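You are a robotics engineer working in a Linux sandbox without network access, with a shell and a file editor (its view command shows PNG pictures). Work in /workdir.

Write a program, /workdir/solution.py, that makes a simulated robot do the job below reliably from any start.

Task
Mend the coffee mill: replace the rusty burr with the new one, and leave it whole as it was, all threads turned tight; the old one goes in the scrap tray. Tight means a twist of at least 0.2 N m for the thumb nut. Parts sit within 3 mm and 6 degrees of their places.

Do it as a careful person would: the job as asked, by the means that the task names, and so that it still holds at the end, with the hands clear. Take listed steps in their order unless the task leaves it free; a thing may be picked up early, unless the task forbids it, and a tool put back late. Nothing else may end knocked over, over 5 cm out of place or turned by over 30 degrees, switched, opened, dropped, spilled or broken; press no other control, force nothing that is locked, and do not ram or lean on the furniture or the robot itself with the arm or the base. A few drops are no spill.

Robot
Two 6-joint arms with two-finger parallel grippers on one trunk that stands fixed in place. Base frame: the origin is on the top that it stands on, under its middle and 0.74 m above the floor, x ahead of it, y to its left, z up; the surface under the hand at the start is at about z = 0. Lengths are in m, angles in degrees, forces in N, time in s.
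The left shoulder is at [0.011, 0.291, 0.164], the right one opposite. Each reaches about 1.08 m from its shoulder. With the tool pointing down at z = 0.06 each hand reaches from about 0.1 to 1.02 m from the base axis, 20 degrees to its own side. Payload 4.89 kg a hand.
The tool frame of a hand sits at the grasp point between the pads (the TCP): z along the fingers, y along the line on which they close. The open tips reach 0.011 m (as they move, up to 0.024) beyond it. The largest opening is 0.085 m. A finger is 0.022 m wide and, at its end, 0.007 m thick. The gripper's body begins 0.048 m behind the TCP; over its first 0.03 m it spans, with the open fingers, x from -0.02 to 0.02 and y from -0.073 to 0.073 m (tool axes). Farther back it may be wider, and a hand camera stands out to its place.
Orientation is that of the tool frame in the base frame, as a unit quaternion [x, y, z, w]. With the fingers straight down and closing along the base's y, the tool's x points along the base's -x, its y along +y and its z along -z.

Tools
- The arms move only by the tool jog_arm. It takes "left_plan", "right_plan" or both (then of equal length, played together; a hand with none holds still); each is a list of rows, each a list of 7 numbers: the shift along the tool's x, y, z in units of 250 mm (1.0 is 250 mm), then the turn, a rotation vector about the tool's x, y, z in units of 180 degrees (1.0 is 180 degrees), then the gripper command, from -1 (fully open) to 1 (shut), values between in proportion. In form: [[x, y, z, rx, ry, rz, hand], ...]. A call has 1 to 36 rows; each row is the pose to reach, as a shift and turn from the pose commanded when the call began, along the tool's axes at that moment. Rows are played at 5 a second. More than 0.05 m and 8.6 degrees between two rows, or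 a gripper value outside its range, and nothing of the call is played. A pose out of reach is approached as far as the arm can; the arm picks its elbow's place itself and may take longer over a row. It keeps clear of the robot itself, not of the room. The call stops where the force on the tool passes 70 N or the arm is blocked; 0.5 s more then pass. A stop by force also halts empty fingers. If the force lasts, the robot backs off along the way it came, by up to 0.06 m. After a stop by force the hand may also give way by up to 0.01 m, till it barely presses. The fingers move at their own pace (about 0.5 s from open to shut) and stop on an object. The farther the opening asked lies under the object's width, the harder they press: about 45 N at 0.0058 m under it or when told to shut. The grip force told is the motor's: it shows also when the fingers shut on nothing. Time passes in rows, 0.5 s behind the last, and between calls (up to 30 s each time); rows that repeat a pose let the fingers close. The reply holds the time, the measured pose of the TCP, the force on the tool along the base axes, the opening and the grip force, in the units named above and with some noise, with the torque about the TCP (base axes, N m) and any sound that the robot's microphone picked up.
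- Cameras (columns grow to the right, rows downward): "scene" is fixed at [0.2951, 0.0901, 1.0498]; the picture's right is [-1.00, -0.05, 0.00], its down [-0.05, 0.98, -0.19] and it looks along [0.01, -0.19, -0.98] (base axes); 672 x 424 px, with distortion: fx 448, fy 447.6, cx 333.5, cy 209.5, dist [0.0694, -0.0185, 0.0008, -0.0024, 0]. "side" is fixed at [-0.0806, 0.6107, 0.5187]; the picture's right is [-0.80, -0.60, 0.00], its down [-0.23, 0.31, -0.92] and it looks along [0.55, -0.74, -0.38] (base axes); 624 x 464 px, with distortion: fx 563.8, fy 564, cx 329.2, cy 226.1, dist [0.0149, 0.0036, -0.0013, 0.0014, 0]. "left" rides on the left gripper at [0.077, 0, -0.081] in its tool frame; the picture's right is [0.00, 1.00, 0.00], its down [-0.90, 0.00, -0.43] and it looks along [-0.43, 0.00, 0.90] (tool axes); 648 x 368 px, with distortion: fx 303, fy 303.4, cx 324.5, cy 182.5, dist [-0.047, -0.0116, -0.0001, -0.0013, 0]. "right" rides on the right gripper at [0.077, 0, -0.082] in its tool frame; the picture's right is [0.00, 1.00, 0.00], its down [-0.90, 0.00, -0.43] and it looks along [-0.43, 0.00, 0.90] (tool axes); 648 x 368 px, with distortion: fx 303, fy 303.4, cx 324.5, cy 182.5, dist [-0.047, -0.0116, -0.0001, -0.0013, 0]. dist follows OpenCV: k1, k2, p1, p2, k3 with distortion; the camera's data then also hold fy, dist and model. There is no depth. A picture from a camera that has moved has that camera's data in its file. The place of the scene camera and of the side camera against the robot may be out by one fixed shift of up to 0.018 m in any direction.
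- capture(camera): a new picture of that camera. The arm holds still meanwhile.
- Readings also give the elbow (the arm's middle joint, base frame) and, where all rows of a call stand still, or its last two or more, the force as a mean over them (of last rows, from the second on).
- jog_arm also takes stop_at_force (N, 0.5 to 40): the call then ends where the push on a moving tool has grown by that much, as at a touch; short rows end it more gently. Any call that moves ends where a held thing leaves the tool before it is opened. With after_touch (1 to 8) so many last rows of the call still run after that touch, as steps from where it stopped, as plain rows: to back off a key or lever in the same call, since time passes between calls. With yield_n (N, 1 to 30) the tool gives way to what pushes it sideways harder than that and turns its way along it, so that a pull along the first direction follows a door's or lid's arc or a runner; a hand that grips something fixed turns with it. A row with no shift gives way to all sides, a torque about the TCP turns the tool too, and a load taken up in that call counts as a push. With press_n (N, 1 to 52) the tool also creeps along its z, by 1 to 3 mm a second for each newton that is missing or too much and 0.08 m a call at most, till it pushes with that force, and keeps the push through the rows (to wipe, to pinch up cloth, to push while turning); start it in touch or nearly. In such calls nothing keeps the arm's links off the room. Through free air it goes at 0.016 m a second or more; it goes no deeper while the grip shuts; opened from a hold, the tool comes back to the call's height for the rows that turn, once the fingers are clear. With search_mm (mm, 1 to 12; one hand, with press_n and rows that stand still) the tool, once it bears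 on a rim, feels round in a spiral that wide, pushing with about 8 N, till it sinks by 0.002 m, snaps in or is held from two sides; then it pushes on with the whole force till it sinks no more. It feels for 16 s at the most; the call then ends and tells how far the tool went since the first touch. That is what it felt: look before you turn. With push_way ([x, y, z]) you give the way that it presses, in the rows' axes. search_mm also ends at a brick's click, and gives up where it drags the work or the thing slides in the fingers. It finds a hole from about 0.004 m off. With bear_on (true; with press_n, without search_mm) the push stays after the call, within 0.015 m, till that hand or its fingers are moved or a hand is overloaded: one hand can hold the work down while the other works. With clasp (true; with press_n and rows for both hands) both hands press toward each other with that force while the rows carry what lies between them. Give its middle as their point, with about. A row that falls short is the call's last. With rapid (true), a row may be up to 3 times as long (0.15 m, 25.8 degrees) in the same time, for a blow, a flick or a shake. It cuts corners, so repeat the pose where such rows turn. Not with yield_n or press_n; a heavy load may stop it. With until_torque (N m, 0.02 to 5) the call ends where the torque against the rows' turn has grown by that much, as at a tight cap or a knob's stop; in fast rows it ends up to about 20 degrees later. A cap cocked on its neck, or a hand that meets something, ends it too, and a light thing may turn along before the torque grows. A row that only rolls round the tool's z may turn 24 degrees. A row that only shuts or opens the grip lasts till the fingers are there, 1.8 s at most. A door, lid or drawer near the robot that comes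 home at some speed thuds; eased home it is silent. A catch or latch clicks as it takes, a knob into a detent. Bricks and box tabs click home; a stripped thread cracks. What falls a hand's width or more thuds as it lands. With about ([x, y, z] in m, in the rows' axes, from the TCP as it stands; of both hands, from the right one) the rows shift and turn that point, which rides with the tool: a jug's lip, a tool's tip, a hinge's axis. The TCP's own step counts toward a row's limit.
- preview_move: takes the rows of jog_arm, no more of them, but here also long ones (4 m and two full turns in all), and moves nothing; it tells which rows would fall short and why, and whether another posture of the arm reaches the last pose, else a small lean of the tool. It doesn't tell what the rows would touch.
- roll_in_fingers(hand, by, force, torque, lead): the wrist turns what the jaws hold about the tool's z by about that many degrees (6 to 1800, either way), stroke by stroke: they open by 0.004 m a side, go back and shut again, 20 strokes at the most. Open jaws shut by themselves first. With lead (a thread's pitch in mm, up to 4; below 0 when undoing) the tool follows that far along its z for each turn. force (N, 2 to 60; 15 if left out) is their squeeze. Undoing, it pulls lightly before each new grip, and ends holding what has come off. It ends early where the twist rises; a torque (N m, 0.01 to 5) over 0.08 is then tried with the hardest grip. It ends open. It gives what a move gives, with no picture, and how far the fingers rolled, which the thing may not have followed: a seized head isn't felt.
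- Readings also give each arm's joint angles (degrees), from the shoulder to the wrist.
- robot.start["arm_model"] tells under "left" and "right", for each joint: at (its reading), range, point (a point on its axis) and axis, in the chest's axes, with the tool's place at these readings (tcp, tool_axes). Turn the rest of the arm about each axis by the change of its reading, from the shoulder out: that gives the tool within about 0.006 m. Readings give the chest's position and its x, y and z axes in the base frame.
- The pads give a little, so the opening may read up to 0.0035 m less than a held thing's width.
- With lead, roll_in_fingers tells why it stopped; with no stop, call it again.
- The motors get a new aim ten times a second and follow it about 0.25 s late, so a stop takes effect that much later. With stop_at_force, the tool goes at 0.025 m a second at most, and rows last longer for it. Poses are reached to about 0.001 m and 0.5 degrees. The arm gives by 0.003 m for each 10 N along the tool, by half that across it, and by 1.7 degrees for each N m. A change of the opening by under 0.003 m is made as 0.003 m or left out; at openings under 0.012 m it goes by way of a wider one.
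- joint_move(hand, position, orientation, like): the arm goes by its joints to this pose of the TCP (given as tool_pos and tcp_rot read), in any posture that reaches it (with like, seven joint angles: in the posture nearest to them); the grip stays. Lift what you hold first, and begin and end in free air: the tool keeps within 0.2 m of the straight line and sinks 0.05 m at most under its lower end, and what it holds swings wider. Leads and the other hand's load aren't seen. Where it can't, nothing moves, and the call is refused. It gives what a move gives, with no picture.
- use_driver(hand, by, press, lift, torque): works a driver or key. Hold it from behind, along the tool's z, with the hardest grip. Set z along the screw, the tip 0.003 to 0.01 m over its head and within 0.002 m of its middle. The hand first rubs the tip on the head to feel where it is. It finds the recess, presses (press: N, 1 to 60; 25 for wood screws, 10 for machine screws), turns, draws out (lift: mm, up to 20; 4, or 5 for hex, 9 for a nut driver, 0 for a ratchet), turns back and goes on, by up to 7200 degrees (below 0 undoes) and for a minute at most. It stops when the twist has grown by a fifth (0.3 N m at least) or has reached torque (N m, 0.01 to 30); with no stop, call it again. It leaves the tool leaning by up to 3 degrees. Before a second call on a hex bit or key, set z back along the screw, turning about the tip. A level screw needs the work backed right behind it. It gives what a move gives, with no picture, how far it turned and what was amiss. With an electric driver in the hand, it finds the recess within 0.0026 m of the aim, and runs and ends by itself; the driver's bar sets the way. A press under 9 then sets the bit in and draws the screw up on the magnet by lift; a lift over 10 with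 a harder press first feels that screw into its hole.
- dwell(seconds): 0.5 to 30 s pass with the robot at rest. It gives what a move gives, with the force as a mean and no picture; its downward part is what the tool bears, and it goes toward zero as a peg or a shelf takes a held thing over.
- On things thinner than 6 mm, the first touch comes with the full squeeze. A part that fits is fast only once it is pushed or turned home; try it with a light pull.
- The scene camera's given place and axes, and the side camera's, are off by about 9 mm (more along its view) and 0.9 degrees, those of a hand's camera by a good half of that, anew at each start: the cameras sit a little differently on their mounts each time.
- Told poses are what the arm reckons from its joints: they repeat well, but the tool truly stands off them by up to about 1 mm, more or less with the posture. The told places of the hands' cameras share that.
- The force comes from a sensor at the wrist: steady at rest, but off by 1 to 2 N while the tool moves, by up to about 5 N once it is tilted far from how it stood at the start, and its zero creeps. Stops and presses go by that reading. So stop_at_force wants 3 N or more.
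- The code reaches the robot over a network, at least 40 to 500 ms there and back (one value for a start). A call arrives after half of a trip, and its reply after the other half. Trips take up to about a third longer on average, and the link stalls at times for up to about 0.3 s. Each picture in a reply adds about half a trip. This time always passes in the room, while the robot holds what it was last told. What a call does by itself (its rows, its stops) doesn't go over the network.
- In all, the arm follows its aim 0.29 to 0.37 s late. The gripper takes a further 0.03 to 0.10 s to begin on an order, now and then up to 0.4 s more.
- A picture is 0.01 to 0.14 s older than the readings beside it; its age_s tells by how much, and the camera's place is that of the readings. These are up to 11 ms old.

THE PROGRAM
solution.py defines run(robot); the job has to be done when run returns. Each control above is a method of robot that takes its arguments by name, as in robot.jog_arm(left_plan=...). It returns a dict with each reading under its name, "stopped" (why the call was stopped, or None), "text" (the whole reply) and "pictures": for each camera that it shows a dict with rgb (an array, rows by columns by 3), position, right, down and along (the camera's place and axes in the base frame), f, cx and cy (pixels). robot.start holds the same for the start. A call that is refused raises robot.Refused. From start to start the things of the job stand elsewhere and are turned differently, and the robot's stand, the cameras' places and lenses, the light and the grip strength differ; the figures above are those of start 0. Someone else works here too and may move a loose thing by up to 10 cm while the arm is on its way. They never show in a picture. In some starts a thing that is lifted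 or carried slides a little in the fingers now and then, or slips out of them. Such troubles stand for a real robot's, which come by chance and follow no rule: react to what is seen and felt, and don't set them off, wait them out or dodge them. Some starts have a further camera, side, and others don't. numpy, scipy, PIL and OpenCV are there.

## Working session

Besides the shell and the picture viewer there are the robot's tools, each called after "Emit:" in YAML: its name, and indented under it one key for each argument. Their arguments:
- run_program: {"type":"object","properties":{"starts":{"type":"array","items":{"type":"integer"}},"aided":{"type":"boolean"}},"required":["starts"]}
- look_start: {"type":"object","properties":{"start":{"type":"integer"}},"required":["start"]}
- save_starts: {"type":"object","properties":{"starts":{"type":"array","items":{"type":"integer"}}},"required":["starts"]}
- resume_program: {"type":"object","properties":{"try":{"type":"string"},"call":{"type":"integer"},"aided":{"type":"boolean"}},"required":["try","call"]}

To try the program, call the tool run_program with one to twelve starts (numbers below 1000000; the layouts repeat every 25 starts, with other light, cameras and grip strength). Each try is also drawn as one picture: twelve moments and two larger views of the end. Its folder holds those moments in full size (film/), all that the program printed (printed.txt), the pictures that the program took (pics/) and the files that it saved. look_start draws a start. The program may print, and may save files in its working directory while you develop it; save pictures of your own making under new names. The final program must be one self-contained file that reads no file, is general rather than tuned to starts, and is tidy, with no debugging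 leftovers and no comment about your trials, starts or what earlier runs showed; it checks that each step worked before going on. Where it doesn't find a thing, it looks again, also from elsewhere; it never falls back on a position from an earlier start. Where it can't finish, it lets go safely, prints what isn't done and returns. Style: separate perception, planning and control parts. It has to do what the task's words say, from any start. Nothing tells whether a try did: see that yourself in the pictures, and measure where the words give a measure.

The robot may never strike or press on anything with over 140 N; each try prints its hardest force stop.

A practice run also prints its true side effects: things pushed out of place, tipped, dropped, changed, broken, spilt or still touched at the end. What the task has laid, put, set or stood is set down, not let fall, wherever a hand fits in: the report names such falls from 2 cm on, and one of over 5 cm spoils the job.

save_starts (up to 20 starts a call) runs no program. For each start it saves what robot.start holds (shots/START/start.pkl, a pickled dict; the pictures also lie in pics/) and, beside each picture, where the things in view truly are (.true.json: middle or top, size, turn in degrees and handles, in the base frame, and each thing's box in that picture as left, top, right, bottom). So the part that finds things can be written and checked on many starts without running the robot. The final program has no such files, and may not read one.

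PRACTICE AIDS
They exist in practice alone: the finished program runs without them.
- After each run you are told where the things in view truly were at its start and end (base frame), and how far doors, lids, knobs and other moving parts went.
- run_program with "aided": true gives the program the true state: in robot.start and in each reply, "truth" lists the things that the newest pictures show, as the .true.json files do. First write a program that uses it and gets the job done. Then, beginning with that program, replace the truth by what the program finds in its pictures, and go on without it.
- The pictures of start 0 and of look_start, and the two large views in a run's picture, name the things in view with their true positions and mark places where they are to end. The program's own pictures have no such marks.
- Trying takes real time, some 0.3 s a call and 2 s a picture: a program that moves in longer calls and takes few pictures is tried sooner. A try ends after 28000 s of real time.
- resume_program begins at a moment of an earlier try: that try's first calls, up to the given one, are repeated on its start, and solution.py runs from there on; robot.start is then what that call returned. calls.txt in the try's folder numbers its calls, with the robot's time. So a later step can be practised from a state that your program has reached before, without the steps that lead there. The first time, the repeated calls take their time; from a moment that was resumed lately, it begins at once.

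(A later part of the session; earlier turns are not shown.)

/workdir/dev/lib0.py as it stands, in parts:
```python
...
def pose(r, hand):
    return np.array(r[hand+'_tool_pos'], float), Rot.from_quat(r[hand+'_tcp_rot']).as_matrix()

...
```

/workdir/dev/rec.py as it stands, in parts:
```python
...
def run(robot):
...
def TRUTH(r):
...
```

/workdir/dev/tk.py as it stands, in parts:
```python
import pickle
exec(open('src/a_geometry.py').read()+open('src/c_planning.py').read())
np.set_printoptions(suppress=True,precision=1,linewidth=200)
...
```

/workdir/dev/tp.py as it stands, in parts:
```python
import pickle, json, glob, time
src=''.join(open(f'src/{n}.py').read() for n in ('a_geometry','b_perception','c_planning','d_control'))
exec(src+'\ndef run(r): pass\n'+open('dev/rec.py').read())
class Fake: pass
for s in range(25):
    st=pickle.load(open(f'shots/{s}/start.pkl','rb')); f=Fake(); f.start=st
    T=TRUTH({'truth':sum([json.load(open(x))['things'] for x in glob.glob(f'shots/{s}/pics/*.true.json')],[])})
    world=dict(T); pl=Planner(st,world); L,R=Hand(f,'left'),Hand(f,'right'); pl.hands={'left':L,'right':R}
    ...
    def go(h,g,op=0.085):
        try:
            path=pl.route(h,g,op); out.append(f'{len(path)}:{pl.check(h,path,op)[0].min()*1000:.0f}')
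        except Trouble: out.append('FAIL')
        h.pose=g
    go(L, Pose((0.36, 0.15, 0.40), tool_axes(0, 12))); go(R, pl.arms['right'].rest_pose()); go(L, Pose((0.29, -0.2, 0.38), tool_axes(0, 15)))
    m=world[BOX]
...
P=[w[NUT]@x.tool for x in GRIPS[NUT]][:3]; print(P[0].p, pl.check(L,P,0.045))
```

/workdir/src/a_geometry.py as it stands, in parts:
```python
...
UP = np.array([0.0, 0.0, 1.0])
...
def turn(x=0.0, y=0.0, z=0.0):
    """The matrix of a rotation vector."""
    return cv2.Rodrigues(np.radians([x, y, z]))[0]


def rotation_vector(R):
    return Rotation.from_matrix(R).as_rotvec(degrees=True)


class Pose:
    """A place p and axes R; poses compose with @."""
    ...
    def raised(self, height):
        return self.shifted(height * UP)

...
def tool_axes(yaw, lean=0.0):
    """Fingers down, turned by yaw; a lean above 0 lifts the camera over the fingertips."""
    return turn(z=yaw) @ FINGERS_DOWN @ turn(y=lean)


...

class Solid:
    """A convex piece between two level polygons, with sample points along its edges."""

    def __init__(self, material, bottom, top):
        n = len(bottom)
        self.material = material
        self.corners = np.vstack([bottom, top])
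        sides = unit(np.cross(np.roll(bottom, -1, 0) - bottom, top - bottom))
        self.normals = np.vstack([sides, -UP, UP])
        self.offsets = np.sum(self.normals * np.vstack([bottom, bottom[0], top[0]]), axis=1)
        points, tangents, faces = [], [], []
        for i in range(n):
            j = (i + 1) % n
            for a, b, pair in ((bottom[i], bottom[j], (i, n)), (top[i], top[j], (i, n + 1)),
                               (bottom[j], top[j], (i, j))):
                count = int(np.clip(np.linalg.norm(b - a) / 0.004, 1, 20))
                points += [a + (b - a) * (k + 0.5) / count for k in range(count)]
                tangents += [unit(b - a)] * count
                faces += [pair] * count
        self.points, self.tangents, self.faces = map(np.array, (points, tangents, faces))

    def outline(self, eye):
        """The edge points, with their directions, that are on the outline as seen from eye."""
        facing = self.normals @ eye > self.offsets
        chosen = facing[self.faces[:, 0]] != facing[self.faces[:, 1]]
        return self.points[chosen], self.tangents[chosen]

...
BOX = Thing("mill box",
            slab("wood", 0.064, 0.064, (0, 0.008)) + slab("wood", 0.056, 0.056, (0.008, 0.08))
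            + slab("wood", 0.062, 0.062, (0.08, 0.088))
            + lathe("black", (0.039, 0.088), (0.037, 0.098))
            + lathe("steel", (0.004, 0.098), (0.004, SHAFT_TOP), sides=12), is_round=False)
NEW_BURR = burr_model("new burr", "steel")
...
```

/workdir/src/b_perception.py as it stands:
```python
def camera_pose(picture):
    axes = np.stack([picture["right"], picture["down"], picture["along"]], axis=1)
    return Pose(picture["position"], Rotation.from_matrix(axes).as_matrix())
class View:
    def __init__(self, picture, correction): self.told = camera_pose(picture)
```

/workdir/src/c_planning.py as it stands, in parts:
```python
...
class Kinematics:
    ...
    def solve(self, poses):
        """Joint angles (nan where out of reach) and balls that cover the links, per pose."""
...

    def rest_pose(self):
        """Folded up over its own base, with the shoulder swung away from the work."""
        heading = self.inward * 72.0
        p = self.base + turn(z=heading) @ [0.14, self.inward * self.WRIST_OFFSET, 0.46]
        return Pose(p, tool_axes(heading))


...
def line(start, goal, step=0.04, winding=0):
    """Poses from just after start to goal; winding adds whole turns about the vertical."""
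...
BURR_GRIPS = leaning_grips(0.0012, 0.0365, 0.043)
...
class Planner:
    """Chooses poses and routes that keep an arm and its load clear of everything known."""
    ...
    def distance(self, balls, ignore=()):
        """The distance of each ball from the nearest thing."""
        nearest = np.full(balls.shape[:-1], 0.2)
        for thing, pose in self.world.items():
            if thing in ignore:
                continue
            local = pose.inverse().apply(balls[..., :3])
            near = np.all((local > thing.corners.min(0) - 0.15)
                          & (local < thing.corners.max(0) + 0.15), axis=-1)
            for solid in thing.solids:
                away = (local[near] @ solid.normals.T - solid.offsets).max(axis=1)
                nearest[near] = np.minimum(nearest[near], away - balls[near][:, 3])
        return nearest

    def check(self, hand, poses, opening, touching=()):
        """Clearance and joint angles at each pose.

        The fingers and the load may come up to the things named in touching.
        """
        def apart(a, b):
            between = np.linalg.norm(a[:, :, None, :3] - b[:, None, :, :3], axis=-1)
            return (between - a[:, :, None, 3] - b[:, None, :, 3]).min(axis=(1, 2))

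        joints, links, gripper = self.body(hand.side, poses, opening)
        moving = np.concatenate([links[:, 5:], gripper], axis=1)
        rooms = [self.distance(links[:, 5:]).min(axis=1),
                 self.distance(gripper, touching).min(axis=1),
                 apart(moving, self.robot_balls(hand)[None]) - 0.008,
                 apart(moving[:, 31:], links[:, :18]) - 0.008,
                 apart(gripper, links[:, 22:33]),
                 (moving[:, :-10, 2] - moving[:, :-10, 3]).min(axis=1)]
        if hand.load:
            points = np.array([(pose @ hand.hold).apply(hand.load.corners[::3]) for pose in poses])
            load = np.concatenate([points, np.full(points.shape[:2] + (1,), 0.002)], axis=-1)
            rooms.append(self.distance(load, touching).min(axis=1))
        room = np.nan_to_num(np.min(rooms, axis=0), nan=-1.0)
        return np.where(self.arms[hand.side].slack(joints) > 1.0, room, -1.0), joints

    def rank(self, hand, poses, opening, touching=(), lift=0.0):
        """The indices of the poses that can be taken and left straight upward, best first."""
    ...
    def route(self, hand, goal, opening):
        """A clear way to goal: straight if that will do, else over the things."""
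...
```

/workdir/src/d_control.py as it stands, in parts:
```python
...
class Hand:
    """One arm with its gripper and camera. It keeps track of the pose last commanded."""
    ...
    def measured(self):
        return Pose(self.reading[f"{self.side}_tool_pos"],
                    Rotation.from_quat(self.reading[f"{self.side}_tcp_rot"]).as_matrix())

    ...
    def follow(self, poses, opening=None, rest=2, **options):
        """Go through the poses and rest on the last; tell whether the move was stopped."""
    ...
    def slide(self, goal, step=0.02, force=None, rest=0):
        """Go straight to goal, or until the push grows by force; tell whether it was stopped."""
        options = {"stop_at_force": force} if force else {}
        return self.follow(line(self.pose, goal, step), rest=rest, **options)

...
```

```bash
cd /workdir; cat > dev/tp2.py <<'E'
import pickle, json, glob, time
src=''.join(open(f'src/{n}.py').read() for n in ('a_geometry','b_perception','c_planning','d_control'))
src=src.replace("        room = np.nan_to_num(np.min(rooms","        globals()['ROOMS']=np.array(rooms)\n        room = np.nan_to_num(np.min(rooms")
exec(src+'\ndef run(r): pass\n'+open('dev/rec.py').read())
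np.set_printoptions(linewidth=200,suppress=True,precision=3)
class Fake: pass
for s in (3,4,10):
    st=pickle.load(open(f'shots/{s}/start.pkl','rb')); f=Fake(); f.start=st
    T=TRUTH({'truth':sum([json.load(open(x))['things'] for x in glob.glob(f'shots/{s}/pics/*.true.json')],[])})
    world=dict(T); pl=Planner(st,world); L,R=Hand(f,'left'),Hand(f,'right'); pl.hands={'left':L,'right':R}
    print(s, L.pose.p, R.pose.p, {t.name:p.p for t,p in world.items() if t in (BOX,LEAFLET,NEW_BURR)})
    r,j=pl.check(L,[Pose((0.3,0.0,0.026),tool_axes(y)) for y in (0,90,-90,180)],0.045); print(ROOMS.T,j)
    L.pose=Pose((0.36, 0.15, 0.40), tool_axes(0, 12))
    path=line(R.pose,pl.arms['right'].rest_pose())
    r,j=pl.check(R,path,0.085); print(np.c_[r,ROOMS.T,j]); print(pl.arms['right'].limits)
E
python3 dev/tp2.py
```

```text
3 [ 0.382 -0.071  0.379] [ 0.261 -0.287  0.382] {'mill box': array([ 0.173, -0.205,  0.   ]), 'new burr': array([ 0.17 , -0.333,  0.   ]), 'leaflet': array([ 0.429, -0.11 ,  0.001])}
[[ 0.032 -0.015  0.09   0.194  0.105  0.072]
 [ 0.032 -0.031  0.133  0.194  0.105  0.072]
 [ 0.032 -0.031  0.133  0.194  0.085  0.072]
 [ 0.032 -0.05   0.154  0.194  0.105  0.072]] [[  44.164   16.09   124.866  140.956   90.      44.164]
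 [  44.164   16.09   124.866  140.956   90.     134.164]
 [  44.164   16.09   124.866  140.956   90.     -45.836]
 [  44.164   16.09   124.866  140.956   90.    -135.836]]
[[ -0.031  -0.031   0.2     0.169   0.196   0.103   0.096   1.151 -41.405 106.505  65.315  90.081  -6.049]
 [ -0.029  -0.029   0.2     0.168   0.201   0.1     0.096   2.924 -42.834 102.768  60.132  90.053 -11.476]
 [ -0.025  -0.025   0.2     0.168   0.206   0.094   0.096   5.436 -43.616  98.659  55.22   90.032 -16.164]
 [ -0.02   -0.02    0.2     0.167   0.211   0.087   0.096   9.126 -43.687  94.213  50.679  90.018 -19.674]
 [ -0.012  -0.012   0.2     0.169   0.215   0.081   0.096  14.668 -42.94   89.478  46.666  90.012 -21.332]
 [ -1.     -0.006   0.2       nan     nan     nan     nan  22.816     nan     nan     nan  90.011 -20.384]
 [  0.002   0.002   0.2     0.149   0.215   0.078   0.096  33.77  -38.562  79.316  40.83   90.013 -16.63 ]
 [  0.007   0.007   0.2     0.122   0.212   0.081   0.096  46.586 -35.008  73.83   38.871  90.014 -11.014]
 [  0.011   0.011   0.2     0.099   0.207   0.085   0.096  59.725 -30.78   67.887  37.131  90.009  -5.075]
 [  0.013   0.013   0.2     0.08    0.202   0.089   0.096  72.    -26.008  61.28   35.272  90.      0.   ]]
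[[-170.  170.]
 [ -95.  112.]
 [   2.  164.]
 [ -66.  273.]
 [-170.  170.]
 [-175.  175.]]
4 [0.475 0.012 0.43 ] [ 0.31  -0.358  0.427] {'mill box': array([ 0.189, -0.14 ,  0.   ]), 'new burr': array([ 0.332, -0.251,  0.   ]), 'leaflet': array([ 0.549, -0.251,  0.001])}
[[ 0.022 -0.01   0.09   0.194  0.105  0.072]
 [ 0.022 -0.01   0.133  0.194  0.105  0.072]
 [ 0.022 -0.01   0.133  0.194  0.085  0.072]
 [ 0.022 -0.01   0.154  0.194  0.105  0.072]] [[  44.182   16.094  124.86   140.954   90.      44.182]
 [  44.182   16.094  124.86   140.954   90.     134.182]
 [  44.182   16.094  124.86   140.954   90.     -45.818]
 [  44.182   16.094  124.86   140.954   90.    -135.818]]
[[ -0.024  -0.024   0.2     0.112   0.223   0.092   0.096 -17.063 -37.099  99.061  61.718  90.221 -23.816]
 [ -0.023  -0.023   0.2     0.113   0.222   0.087   0.096 -16.73  -39.554  96.573  56.821  90.221 -30.008]
 [ -0.023  -0.023   0.2     0.116   0.213   0.082   0.096 -16.245 -41.579  93.641  51.909  90.214 -36.047]
 [ -0.022  -0.022   0.2     0.122   0.205   0.076   0.096 -15.459 -43.136  90.277  47.027  90.2   -41.786]
 [ -1.     -0.02    0.2       nan     nan     nan     nan -13.967     nan     nan     nan  90.179 -46.819]
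 [ -1.     -0.016   0.2       nan     nan     nan     nan -10.356     nan     nan     nan  90.153 -49.733]
 [ -1.     -0.005   0.2       nan     nan     nan     nan  -0.027     nan     nan     nan  90.119 -45.928]
 [ -1.      0.006   0.2       nan     nan     nan     nan  19.007     nan     nan     nan  90.078 -33.419]
 [ -1.      0.074   0.2       nan     nan     nan     nan  39.462     nan     nan     nan  90.04  -19.489]
 [  0.08    0.2     0.2     0.105   0.203   0.08    0.096  57.359 -30.857  66.317  35.431  90.015  -8.116]
 [  0.08    0.2     0.2     0.08    0.202   0.089   0.096  72.    -26.008  61.28   35.272  90.      0.   ]]
[[-170.  170.]
 [ -95.  112.]
 [   2.  164.]
 [ -66.  273.]
 [-170.  170.]
 [-175.  175.]]
10 [0.47  0.065 0.446] [ 0.49  -0.363  0.361] {'mill box': array([ 0.184, -0.124,  0.   ]), 'new burr': array([0.264, 0.097, 0.   ]), 'leaflet': array([0.545, 0.06 , 0.001])}
[[ 0.022 -0.013  0.09   0.194  0.105  0.072]
 [ 0.022 -0.013  0.133  0.194  0.105  0.072]
 [ 0.022 -0.013  0.133  0.194  0.085  0.072]
 [ 0.022 -0.013  0.154  0.194  0.105  0.072]] [[  44.147   16.088  124.846  140.934   90.      44.147]
 [  44.147   16.088  124.846  140.934   90.     134.147]
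 [  44.147   16.088  124.846  140.934   90.     -45.853]
 [  44.147   16.088  124.846  140.934   90.    -135.853]]
[[ -0.006  -0.006   0.2     0.173   0.26    0.097   0.096 -10.263 -15.144  98.417  83.273  90.    -15.063]
 [ -0.006  -0.006   0.2     0.16    0.26    0.095   0.096  -9.991 -19.433  98.711  79.278  90.    -19.591]
 [ -0.006  -0.006   0.2     0.151   0.257   0.092   0.096  -9.659 -23.469  98.472  75.003  90.    -24.059]
 [ -0.006  -0.006   0.2     0.147   0.252   0.09    0.096  -9.242 -27.203  97.704  70.501  90.    -28.442]
 [ -0.006  -0.006   0.2     0.147   0.248   0.088   0.096  -8.707 -30.586  96.411  65.825  90.    -32.707]
 [ -0.006  -0.006   0.2     0.15    0.245   0.087   0.096  -7.993 -33.57   94.603  61.033  90.    -36.793]
 [ -0.005  -0.005   0.2     0.156   0.234   0.084   0.096  -7.    -36.107  92.292  56.185  90.    -40.6  ]
 [ -0.005  -0.005   0.2     0.166   0.224   0.081   0.096  -5.537 -38.138  89.492  51.354  90.    -43.937]
 [ -0.004  -0.004   0.2     0.171   0.216   0.076   0.096  -3.217 -39.576  86.232  46.656  90.    -46.417]
 [ -1.      0.066   0.2       nan     nan     nan     nan   0.803     nan     nan     nan  90.    -47.197]
 [ -1.      0.081   0.2       nan     nan     nan     nan   8.257     nan     nan     nan  90.    -44.543]
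 [ -1.      0.2     0.2       nan     nan     nan     nan  21.178     nan     nan     nan  90.    -36.422]
 [ -1.      0.2     0.2       nan     nan     nan     nan  38.495     nan     nan     nan  90.    -23.905]
 [  0.077   0.2     0.2     0.105   0.205   0.077   0.096  56.29  -30.687  66.232  35.545  90.    -10.91 ]
 [  0.08    0.2     0.2     0.08    0.202   0.089   0.096  72.    -26.008  61.28   35.272  90.      0.   ]]
[[-170.  170.]
 [ -95.  112.]
 [   2.  164.]
 [ -66.  273.]
 [-170.  170.]
 [-175.  175.]]
```

View /workdir/start0/pics/000_side.png

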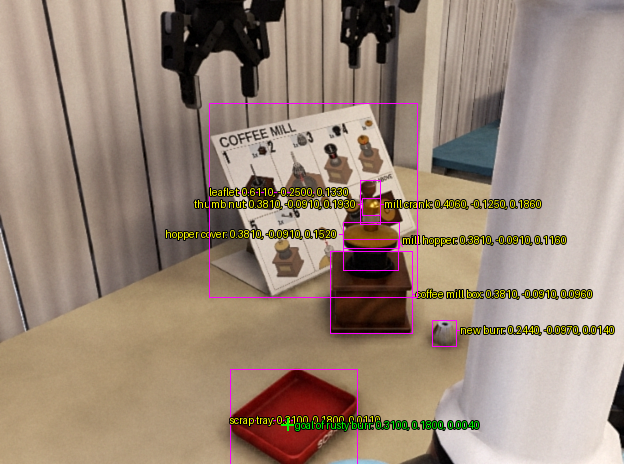

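```bash
cd /workdir; python3 - <<'E'
import re
p='src/a_geometry.py'; s=open(p).read()
s=s.replace('''class Solid:
    """A convex piece between two level polygons, with sample points along its edges."""

''','''class Solid:
    """A convex piece between two level polygons, with sample points along its edges."""

    BEARINGS = np.array([(turn(z=a) @ turn(y=b))[:, 0]
                         for a in range(0, 360, 15) for b in (-60, -30, 0, 30, 60)])

''')
s=s.replace('''        points, tangents, faces = [], [], []
        for i in range(n):''','''        self.bearings = np.vstack([self.normals, self.BEARINGS])
        self.extents = (self.corners @ self.bearings.T).max(axis=0)
        points, tangents, faces = [], [], []
        for i in range(n):''')
s=s.replace('''    def outline(self, eye):''','''    def distance(self, points):
        """How far the points are from the piece, at least; below 0 inside."""
        return (points @ self.bearings.T - self.extents).max(axis=-1)

    def outline(self, eye):''')
open(p,'w').write(s)
p='src/c_planning.py'; s=open(p).read()
s=s.replace('''                away = (local[near] @ solid.normals.T - solid.offsets).max(axis=1)
                nearest[near] = np.minimum(nearest[near], away - balls[near][:, 3])''','''                away = solid.distance(local[near]) - balls[near][:, 3]
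                nearest[near] = np.minimum(nearest[near], away)''')
s=s.replace('''    def rest_pose(self):
        """Folded up over its own base, with the shoulder swung away from the work."""
        heading = self.inward * 72.0
        p = self.base + turn(z=heading) @ [0.14, self.inward * self.WRIST_OFFSET, 0.46]
        return Pose(p, tool_axes(heading))
''','''    def fold(self, pose):
        """The way from an upright pose to one over the base, with the shoulder off the work."""
        heading, roll = self.inward * self.solve([pose])[0][0, [0, 5]]
        now = np.array([*(turn(z=-heading) @ (pose.p - self.base)), heading, roll])
        end = np.array([0.14, self.inward * self.WRIST_OFFSET, 0.46, self.inward * 72.0, 0.0])
        count = int(np.ceil(np.linalg.norm((end - now) / [0.035, 0.035, 0.035, 5.0, 4.0]))) + 2
        return [Pose(self.base + turn(z=s[3]) @ s[:3], tool_axes(s[3] - s[4]))
                for s in np.linspace(now, end, count + 1)[1:]]
''')
open(p,'w').write(s)
p='dev/tp.py'; s=open(p).read()
s=s.replace("go(R, pl.arms['right'].rest_pose());","""path=pl.arms['right'].fold(R.pose); c=pl.check(R,[R.pose]+path,0.085)[0]; P=[R.pose]+path; out.append(f'R{len(path)}:{c[0]*1000:.0f}/{c.min()*1000:.0f} {max(np.linalg.norm(a.p-b.p) for a,b in zip(P,P[1:])):.3f} {max(np.linalg.norm(rotation_vector(a.R.T@b.R)) for a,b in zip(P,P[1:])):.1f}'); R.pose=path[-1];""")
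open(p,'w').write(s)
E
python3 dev/tp.py
```

```text
0 3:96 R22:96/69 0.038 3.3 9:96 6:48 9:53 9:37 8:37 | thu 24 96 (0.46,0.03) 12 | cra 2 96 (0.44,0.13) 2 | cov 24 96 (0.54,0.10) 23 | hop 46 50 (0.36,0.05) 32 | rus 24 50 (0.31,0.18) 18 | new 7 25 1.1s
1 4:96 R25:93/75 0.032 2.9 9:96 6:47 9:52 9:37 8:37 | thu 23 96 (0.29,-0.07) 18 | cra 1 96 (0.46,-0.05) 1 | cov 23 96 (0.19,-0.17) 23 | hop 36 57 (0.36,-0.02) 35 | rus 19 42 (0.36,0.13) 22 | new 6 26 1.0s
2 3:96 R21:96/68 0.039 3.4 9:96 6:52 9:54 9:37 8:37 | thu 23 96 (0.19,-0.02) 10 | cra 2 85 (0.34,0.05) 1 | cov 23 96 (0.46,0.10) 21 | hop 46 56 (0.24,0.08) 31 | rus 23 56 (0.21,0.23) 14 | new 11 52 1.0s
3 6:96 R19:24/24 0.022 3.8 9:96 6:52 9:54 9:37 8:37 | thu 23 89 (0.19,-0.05) 17 | cra 2 96 (0.29,-0.15) 0 | cov 23 89 (0.34,0.20) 20 | hop 39 37 (0.14,0.00) 22 | rus 19 81 (0.16,0.13) 12 | new 1 14 0.8s
4 5:96 R22:23/23 0.022 3.3 9:96 6:52 9:54 9:37 8:37 | thu 23 89 (0.19,0.00) 13 | cra 2 89 (0.31,-0.02) 1 | cov 23 89 (0.49,0.08) 22 | hop 39 47 (0.27,0.03) 42 | rus 19 51 (0.26,0.18) 17 | new 11 54 0.9s
5 3:96 R19:96/66 0.034 3.8 9:96 7:52 9:54 9:37 8:37 | thu 23 96 (0.24,0.00) 12 | cra 2 84 (0.44,0.13) 1 | cov 23 96 (0.21,-0.12) 23 | hop 46 50 (0.41,-0.17) 30 | rus 24 49 (0.31,0.18) 17 | new 8 39 1.1s
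6 5:96 R24:87/72 0.037 3.0 9:96 6:52 9:54 9:37 8:37 | thu 23 90 (0.34,0.00) 18 | cra 2 85 (0.19,-0.02) 2 | cov 23 90 (0.41,0.23) 20 | hop 47 57 (0.14,-0.10) 15 | rus 23 43 (0.26,0.18) 17 | new 5 38 1.0s
7 3:96 R21:94/66 0.040 3.4 9:96 6:52 9:54 9:37 8:37 | thu 23 96 (0.36,0.08) 19 | cra 2 84 (0.27,0.05) 0 | cov 23 96 (0.49,0.25) 23 | hop 47 56 (0.44,0.05) 18 | rus 23 37 (0.31,0.28) 16 | new 9 33 1.0s
8 5:96 R20:47/47 0.017 3.6 9:96 6:52 9:54 9:37 8:37 | thu 23 88 (0.24,-0.10) 19 | cra 2 90 (0.31,-0.12) 1 | cov 23 88 (0.14,-0.02) 5 | hop 34 51 (0.24,-0.02) 42 | rus 19 38 (0.26,0.13) 17 | new 2 4 0.9s
9 3:96 R20:96/70 0.037 3.6 9:96 7:52 9:54 9:37 8:37 | thu 23 96 (0.41,0.10) 13 | cra 2 84 (0.27,0.05) 2 | cov 23 96 (0.49,0.20) 23 | hop 47 56 (0.49,0.08) 27 | rus 23 54 (0.31,0.23) 17 | new 11 54 1.0s
10 4:96 R22:68/68 0.036 3.3 9:96 6:47 9:52 9:37 8:37 | thu 23 91 (0.34,-0.10) 18 | cra 2 96 (0.31,-0.20) 2 | cov 23 91 (0.19,-0.32) 17 | hop 40 41 (0.29,-0.05) 29 | rus 19 45 (0.36,0.38) 17 | new 20 46 0.9s
11 6:96 R23:25/25 0.028 3.1 9:96 6:52 9:54 9:37 8:37 | thu 23 88 (0.19,-0.02) 17 | cra 2 96 (0.29,-0.05) 2 | cov 23 88 (0.41,0.13) 19 | hop 42 37 (0.31,-0.12) 12 | rus 19 34 (0.26,0.23) 16 | new 6 9 1.0s
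12 3:96 R25:95/71 0.039 2.9 9:96 6:44 9:51 9:37 8:37 | thu 23 95 (0.34,-0.02) 19 | cra 1 96 (0.49,0.00) 1 | cov 23 95 (0.24,-0.12) 23 | hop 38 56 (0.24,0.03) 47 | rus 22 56 (0.36,0.18) 19 | new 9 41 0.9s
13 3:96 R24:67/67 0.040 3.0 9:96 6:52 9:54 9:37 8:37 | thu 24 71 (0.29,-0.07) 18 | cra 2 66 (0.29,0.03) 2 | cov 24 56 (0.46,0.05) 18 | hop 35 38 (0.14,-0.22) 18 | rus 18 38 (0.21,0.18) 16 | new 4 21 0.8s
14 6:96 R21:96/75 0.033 3.4 9:96 6:52 9:54 9:37 8:37 | thu 23 96 (0.17,0.03) 15 | cra 2 85 (0.39,-0.10) 0 | cov 23 96 (0.46,0.20) 19 | hop 46 43 (0.36,0.00) 25 | rus 23 53 (0.31,0.13) 19 | new 7 41 0.9s
15 5:96 R18:96/67 0.034 4.0 9:96 6:52 9:54 9:37 8:37 | thu 23 93 (0.39,-0.05) 18 | cra 2 86 (0.27,0.10) 2 | cov 23 93 (0.46,0.05) 23 | hop 46 36 (0.21,-0.20) 29 | rus 24 40 (0.36,0.23) 18 | new 9 54 0.9s
16 4:96 R26:88/76 0.031 2.8 9:96 6:52 9:54 9:37 8:37 | thu 23 95 (0.21,-0.12) 19 | cra 2 88 (0.27,-0.05) 1 | cov 23 95 (0.41,-0.02) 24 | hop 39 56 (0.46,0.13) 43 | rus 23 56 (0.31,0.13) 20 | new 2 16 1.0s
17 5:96 R21:96/70 0.036 3.4 9:96 6:52 9:54 9:36 8:37 | thu 24 92 (0.21,0.08) 13 | cra 2 96 (0.17,-0.17) 0 | cov 24 92 (0.41,0.13) 20 | hop 46 36 (0.31,0.08) 24 | rus 24 42 (0.26,0.23) 16 | new 5 37 0.8s
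18 8:96 R27:36/36 0.033 2.7 9:96 6:52 9:54 9:37 8:37 | thu 23 90 (0.31,-0.10) 11 | cra 2 84 (0.27,-0.02) 2 | cov 23 90 (0.36,0.05) 23 | hop 36 47 (0.39,-0.10) 26 | rus 19 46 (0.21,0.23) 14 | new 10 35 0.8s
19 4:96 R24:94/73 0.037 3.0 9:96 6:52 9:54 9:37 8:37 | thu 24 92 (0.29,0.03) 15 | cra 2 96 (0.36,0.03) 2 | cov 24 92 (0.19,0.08) 23 | hop 46 50 (0.21,-0.27) 17 | rus 24 49 (0.26,0.23) 16 | new 5 40 0.8s
20 4:96 R28:74/68 0.040 2.6 9:96 6:52 9:54 9:37 8:37 | thu 23 94 (0.21,-0.02) 14 | cra 2 96 (0.29,0.00) 2 | cov 23 87 (0.41,0.20) 21 | hop 47 54 (0.24,0.05) 42 | rus 23 39 (0.26,0.18) 17 | new 5 30 0.9s
21 3:96 R20:96/68 0.037 3.6 9:96 6:52 9:54 9:37 8:37 | thu 23 96 (0.31,0.05) 14 | cra 2 87 (0.44,0.05) 2 | cov 23 96 (0.19,0.05) 21 | hop 46 45 (0.46,-0.02) 22 | rus 24 45 (0.31,0.23) 17 | new 8 39 1.0s
22 3:96 R21:91/71 0.036 3.4 9:96 6:52 9:54 9:37 8:37 | thu 23 88 (0.31,0.03) 19 | cra 2 96 (0.36,-0.05) 2 | cov 23 96 (0.39,0.13) 23 | hop 40 37 (0.24,0.08) 27 | rus 20 54 (0.21,0.23) 14 | new 12 44 0.8s
23 7:96 R24:53/53 0.034 3.0 9:96 6:52 9:54 9:37 8:37 | thu 23 89 (0.46,-0.05) 24 | cra 1 96 (0.39,-0.17) 2 | cov 23 89 (0.46,0.08) 23 | hop 46 57 (0.36,-0.07) 35 | rus 23 39 (0.31,0.23) 17 | new 17 51 0.9s
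24 6:96 R27:57/57 0.039 2.7 9:96 6:52 9:54 9:37 8:37 | thu 23 95 (0.29,0.00) 14 | cra 2 84 (0.17,-0.05) 2 | cov 23 88 (0.39,0.15) 22 | hop 47 55 (0.27,0.08) 40 | rus 23 38 (0.21,0.23) 14 | new 5 34 0.9s
[2.90000000e-01 3.33066907e-16 2.55061725e-02] (array([-0.01406234, -0.01406234, -0.01406234]), array([[ 45.04367525,  15.62134882, 125.67084035, 141.29218918,
         90.        ,  45.04367525],
       [ 45.04367525,  15.62134882, 125.67084035, 141.29218918,
         90.        ,  60.04367525],
       [ 45.04367525,  15.62134882, 125.67084035, 141.29218918,
         90.        ,  75.04367525]]))
```

```bash
cd /workdir; cat > dev/e7.py <<'E'
def run(robot):
    world = {}
    pl = Planner(robot.start, world)
    L, R = Hand(robot, 'left'), Hand(robot, 'right'); pl.hands = {'left': L, 'right': R}
    def rep(h, st, goal):
        print(h.side, h.reading['time'], st, np.round((h.measured.p - goal.p)*1000, 1), h.reading[h.side+'_joint angles'], [l[:150] for l in h.reading['text'].split('\n') if not l.startswith(('left_', 'right_', 'chest', 'time', 'left joints', 'right joints'))])
    def go(h, goal, op=0.085):
        rep(h, h.follow(pl.route(h, goal, op), op), goal)
    def look():
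        L.look(); world.update(TRUTH(robot.log[-1][2]))
    world.update(TRUTH(robot.start))
    go(L, Pose((0.36, 0.15, 0.40), tool_axes(0, 12))); look()
    path = pl.arms['right'].fold(R.pose)
    rep(R, R.follow(path), path[-1])
    go(L, Pose((0.29, -0.2, 0.38), tool_axes(0, 15))); look()
    m = world[BOX]
    for yaw, lean, z, d in [(40, 0, 0.25, 0.02), (-20, 20, 0.30, -0.03), (-80, 0, 0.235, 0), (-140, 0, 0.25, 0.02)]:
        Rm = tool_axes(yaw, lean)
        go(L, Pose(m.p + UP*z - Rm[:, 0]*d, Rm)); look()
    for thing, grips in ((NEW_BURR, BURR_GRIPS),):
        if thing not in world: print('burr not seen'); return
        poses = [world[thing] @ g.tool for g in grips]
        order = pl.rank(L, poses, 0.05, (thing,), 0.07); print(order)
        if order:
            go(L, poses[order[0]].raised(0.07), 0.05); L.look()
            L.slide(poses[order[0]].raised(0.003), rest=2); L.look(); print(L.reading['stopped'], L.measured.p - poses[order[0]].p)
E
cat > dev/build.sh <<'E'
#!/bin/bash
cd /workdir
( for f in src/a_geometry.py src/b_perception.py src/c_planning.py src/d_control.py; do python3 -c "import sys;print(open('$f').read().strip('\n')+'\n\n')"; done; cat "$@" ) > solution.py
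python3 -m py_compile solution.py && wc -l solution.py
E
chmod +x dev/build.sh; dev/build.sh dev/e7.py dev/rec.py
```

```text
698 solution.py
```

Emit:
run_program:
  starts: [0,1,2,3]
  aided: true

```text
start 0: the program ran to its end; ended at 30 s after 17 calls; force stops 0; side effects: none; picture: runs/009_start0/film.png
truly, at the start (base frame, m): coffee mill box middle [0.381, -0.091, 0.096], turned -53.0 degrees; new burr middle [0.244, -0.097, 0.014], turned -157.0 degrees; mill hopper middle [0.381, -0.091, 0.116], turned -53.0 degrees; hopper cover middle [0.381, -0.091, 0.152], turned -53.0 degrees; mill crank middle [0.406, -0.125, 0.186], turned -53.0 degrees; thumb nut middle [0.381, -0.091, 0.193], turned -53.0 degrees; scrap tray top [0.31, 0.18, 0.004], turned -90.0 degrees; leaflet middle [0.611, -0.25, 0.133], turned -97.0 degrees; scrap tray middle [0.31, 0.18, 0.011], turned -90.0 degrees
truly, at the end (base frame, m): coffee mill box middle [0.381, -0.091, 0.096], turned -53.0 degrees; new burr middle [0.244, -0.097, 0.014], turned -157.0 degrees; mill hopper middle [0.381, -0.091, 0.116], turned -53.0 degrees; hopper cover middle [0.381, -0.091, 0.152], turned -53.0 degrees; mill crank middle [0.406, -0.125, 0.186], turned -53.0 degrees; thumb nut middle [0.381, -0.091, 0.193], turned -53.0 degrees; scrap tray top [0.31, 0.18, 0.004], turned -90.0 degrees; scrap tray middle [0.31, 0.18, 0.011], turned -90.0 degrees; leaflet middle [0.611, -0.25, 0.133], turned -97.0 degrees
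left 1.8 False [-0.1 -0.5 -0.4] [20.0, -8.5, 0.0, 88.0, 68.4, 85.8, 19.4] []
right 7.8 False [ 0.4 -0.9 -0.2] [71.5, -26.1, 0.0, 61.2, 35.0, 89.8, -0.5] []
left 10.8 False [-0.1  0.1 -0.7] [53.4, 26.6, 0.0, 50.9, 68.4, 77.9, 52.5] []
left 13.7 False [ 0.4  0.  -0.1] [43.1, 14.1, 0.0, 88.2, 102.2, 90.1, 83.0] []
left 17.1 False [-0.4 -0.  -0.5] [42.9, 20.2, 0.0, 68.9, 70.5, 82.2, 21.7] []
left 20.5 False [ 0.5 -0.3  0.9] [45.1, 14.9, 0.0, 89.3, 104.2, 90.2, -34.9] []
left 23.7 False [-0.1 -0.1 -0.1] [47.0, 14.9, 0.0, 87.3, 102.0, 90.0, -92.9] []
[np.int64(3), np.int64(2), np.int64(4), np.int64(1), np.int64(0), np.int64(5), np.int64(18)]
left 27.6 False [ 0.4 -0.  -0.3] [68.3, 34.1, 0.0, 84.1, 86.0, 116.9, -35.7] []
None [ 0.00046226 -0.00040568  0.00257192]

start 1: the program ran to its end; ended at 29 s after 17 calls; force stops 0; side effects: none; picture: runs/009_start1/film.png
truly, at the start (base frame, m): coffee mill box middle [0.386, -0.182, 0.096], turned -52.0 degrees; new burr middle [0.336, -0.321, 0.014], turned 129.0 degrees; mill hopper middle [0.386, -0.182, 0.116], turned -52.0 degrees; hopper cover middle [0.386, -0.182, 0.152], turned -52.0 degrees; mill crank middle [0.412, -0.215, 0.186], turned -52.0 degrees; thumb nut middle [0.386, -0.182, 0.193], turned -52.0 degrees; scrap tray top [0.36, 0.13, 0.004], turned -90.0 degrees; leaflet middle [0.687, -0.252, 0.133], turned -84.0 degrees; scrap tray middle [0.36, 0.13, 0.011], turned -90.0 degrees
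truly, at the end (base frame, m): coffee mill box middle [0.386, -0.182, 0.096], turned -52.0 degrees; new burr middle [0.336, -0.321, 0.014], turned 129.0 degrees; mill hopper middle [0.386, -0.182, 0.116], turned -52.0 degrees; hopper cover middle [0.386, -0.182, 0.152], turned -52.0 degrees; mill crank middle [0.412, -0.215, 0.186], turned -52.0 degrees; thumb nut middle [0.386, -0.182, 0.193], turned -52.0 degrees; scrap tray top [0.36, 0.13, 0.004], turned -90.0 degrees; leaflet middle [0.687, -0.252, 0.133], turned -84.0 degrees
left 1.9 False [-0.1 -0.6 -0.2] [20.1, -8.4, 0.0, 87.9, 68.3, 86.0, 19.9] []
right 8.2 False [ 0.4 -0.8  0.4] [71.7, -26.1, 0.0, 61.2, 35.3, 89.9, -0.3] []
left 11.2 False [-0.9  0.3  0.4] [53.6, 26.8, 0.0, 50.3, 67.9, 78.1, 52.5] []
left 13.8 False [-0.4 -1.  -0.2] [48.6, 25.0, 0.0, 73.4, 98.6, 89.8, 88.6] []
left 16.9 False [-0.1  0.2  0.2] [48.0, 32.6, 0.0, 50.5, 65.4, 80.7, 26.5] []
left 20.1 False [ 0.3 -0.4  0.7] [50.2, 25.9, 0.0, 74.2, 100.1, 89.8, -29.8] []
left 23.0 False [-0.2  0.2 -0.3] [51.9, 26.2, 0.0, 71.6, 97.6, 89.9, -87.9] []
[np.int64(3), np.int64(2), np.int64(4), np.int64(5), np.int64(6), np.int64(1)]
left 27.0 False [-0.6 -0.3 -0.5] [70.7, 45.3, 0.0, 78.8, 144.4, 126.4, -121.9] []
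None [2.36927869e-04 1.29411953e-05 2.97191917e-03]

start 2: the program ran to its end; ended at 28 s after 17 calls; force stops 0; side effects: none; picture: runs/009_start2/film.png
truly, at the start (base frame, m): coffee mill box middle [0.316, -0.086, 0.096], turned -110.0 degrees; new burr middle [0.214, -0.231, 0.014], turned 68.0 degrees; mill hopper middle [0.316, -0.086, 0.116], turned -110.0 degrees; hopper cover middle [0.316, -0.086, 0.152], turned -110.0 degrees; mill crank middle [0.301, -0.125, 0.186], turned -110.0 degrees; thumb nut middle [0.316, -0.086, 0.193], turned -110.0 degrees; scrap tray top [0.21, 0.23, 0.004], turned -90.0 degrees; leaflet middle [0.538, -0.214, 0.133], turned -83.0 degrees
truly, at the end (base frame, m): coffee mill box middle [0.316, -0.086, 0.096], turned -110.0 degrees; new burr middle [0.214, -0.231, 0.014], turned 68.0 degrees; mill hopper middle [0.316, -0.086, 0.116], turned -110.0 degrees; hopper cover middle [0.316, -0.086, 0.152], turned -110.0 degrees; mill crank middle [0.301, -0.125, 0.186], turned -110.0 degrees; thumb nut middle [0.316, -0.086, 0.193], turned -110.0 degrees; scrap tray top [0.21, 0.23, 0.004], turned -90.0 degrees; leaflet middle [0.538, -0.214, 0.133], turned -83.0 degrees
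left 1.7 False [-0.1 -0.3 -0.2] [20.0, -8.5, 0.0, 88.0, 68.4, 85.9, 19.6] ['head pan, tilt: [8.7, 63.8]']
right 7.2 False [ 0.1 -0.7 -0.4] [71.9, -26.3, 0.0, 61.5, 35.5, 90.0, -0.1] ['head pan, tilt: [8.7, 63.8]']
left 10.2 False [-0.6  0.1 -0.1] [53.6, 26.8, 0.0, 50.4, 68.0, 78.2, 52.5] ['head pan, tilt: [8.7, 63.8]']
left 12.6 False [ 0.4  0.  -0.1] [47.3, 8.9, 0.0, 94.7, 103.5, 89.8, 87.2] ['head pan, tilt: [8.7, 63.8]']
left 15.7 False [-0.   0.1 -0.3] [46.8, 14.4, 0.0, 76.7, 73.1, 80.9, 25.3] ['head pan, tilt: [8.7, 63.8]']
left 18.8 False [0.  0.1 0.6] [49.6, 9.9, 0.0, 95.7, 105.8, 90.2, -30.4] ['head pan, tilt: [8.7, 63.8]']
left 21.7 False [ 0.   0.3 -0.3] [51.6, 10.0, 0.0, 93.5, 103.8, 90.0, -88.1] ['head pan, tilt: [8.7, 63.8]']
[np.int64(8), np.int64(16), np.int64(15), np.int64(17), np.int64(7), np.int64(14), np.int64(18), np.int64(13), np.int64(19), np.int64(2)]
left 25.6 False [-0.5  0.2 -0. ] [79.4, 35.6, 0.0, 91.3, 129.0, 130.9, -93.4] ['head pan, tilt: [8.7, 63.8]']
None [-4.91032257e-04  1.47757596e-05  2.87191917e-03]

start 3: the program ran to its end; ended at 22 s after 13 calls; force stops 0; side effects: none; picture: runs/009_start3/film.png
truly, at the start (base frame, m): coffee mill box middle [0.173, -0.205, 0.096], turned -83.0 degrees; new burr middle [0.17, -0.333, 0.014], turned -76.0 degrees; mill hopper middle [0.173, -0.205, 0.116], turned -83.0 degrees; hopper cover middle [0.173, -0.205, 0.152], turned -83.0 degrees; mill crank middle [0.178, -0.247, 0.186], turned -83.0 degrees; thumb nut middle [0.173, -0.205, 0.193], turned -83.0 degrees; scrap tray top [0.16, 0.13, 0.004], turned -90.0 degrees; leaflet middle [0.429, -0.11, 0.133], turned -73.0 degrees
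truly, at the end (base frame, m): coffee mill box middle [0.173, -0.205, 0.096], turned -83.0 degrees; new burr middle [0.17, -0.333, 0.014], turned -76.0 degrees; mill hopper middle [0.173, -0.205, 0.116], turned -83.0 degrees; hopper cover middle [0.173, -0.205, 0.152], turned -83.0 degrees; mill crank middle [0.178, -0.247, 0.186], turned -83.0 degrees; thumb nut middle [0.173, -0.205, 0.193], turned -83.0 degrees; scrap tray top [0.16, 0.13, 0.004], turned -90.0 degrees; leaflet middle [0.429, -0.11, 0.133], turned -73.0 degrees; scrap tray middle [0.16, 0.13, 0.011], turned -90.0 degrees
left 2.3 False [-0.5 -0.4 -0.4] [20.0, -8.5, 0.0, 88.0, 68.3, 85.8, 19.6] []
right 7.4 False [ 0.1 -0.5 -0.1] [71.9, -26.0, 0.0, 61.2, 35.1, 90.0, 0.2] []
left 10.3 False [-0.2 -0.2 -0.2] [53.5, 26.9, 0.0, 50.4, 68.0, 77.9, 52.4] []
left 12.8 False [0.2 0.2 0.1] [65.8, 17.2, 0.0, 84.2, 101.6, 90.1, 105.9] []
left 15.9 False [ 0.2  0.2 -0.3] [64.0, 22.4, 0.0, 66.8, 74.5, 76.1, 42.2] []
left 19.0 False [ 0.1 -0.4  0. ] [67.5, 19.2, 0.0, 83.8, 102.9, 89.9, -12.6] []
left 21.9 False [ 0.4  0.1 -0.3] [69.3, 20.2, 0.0, 80.3, 100.2, 90.0, -70.4] []
[]
```

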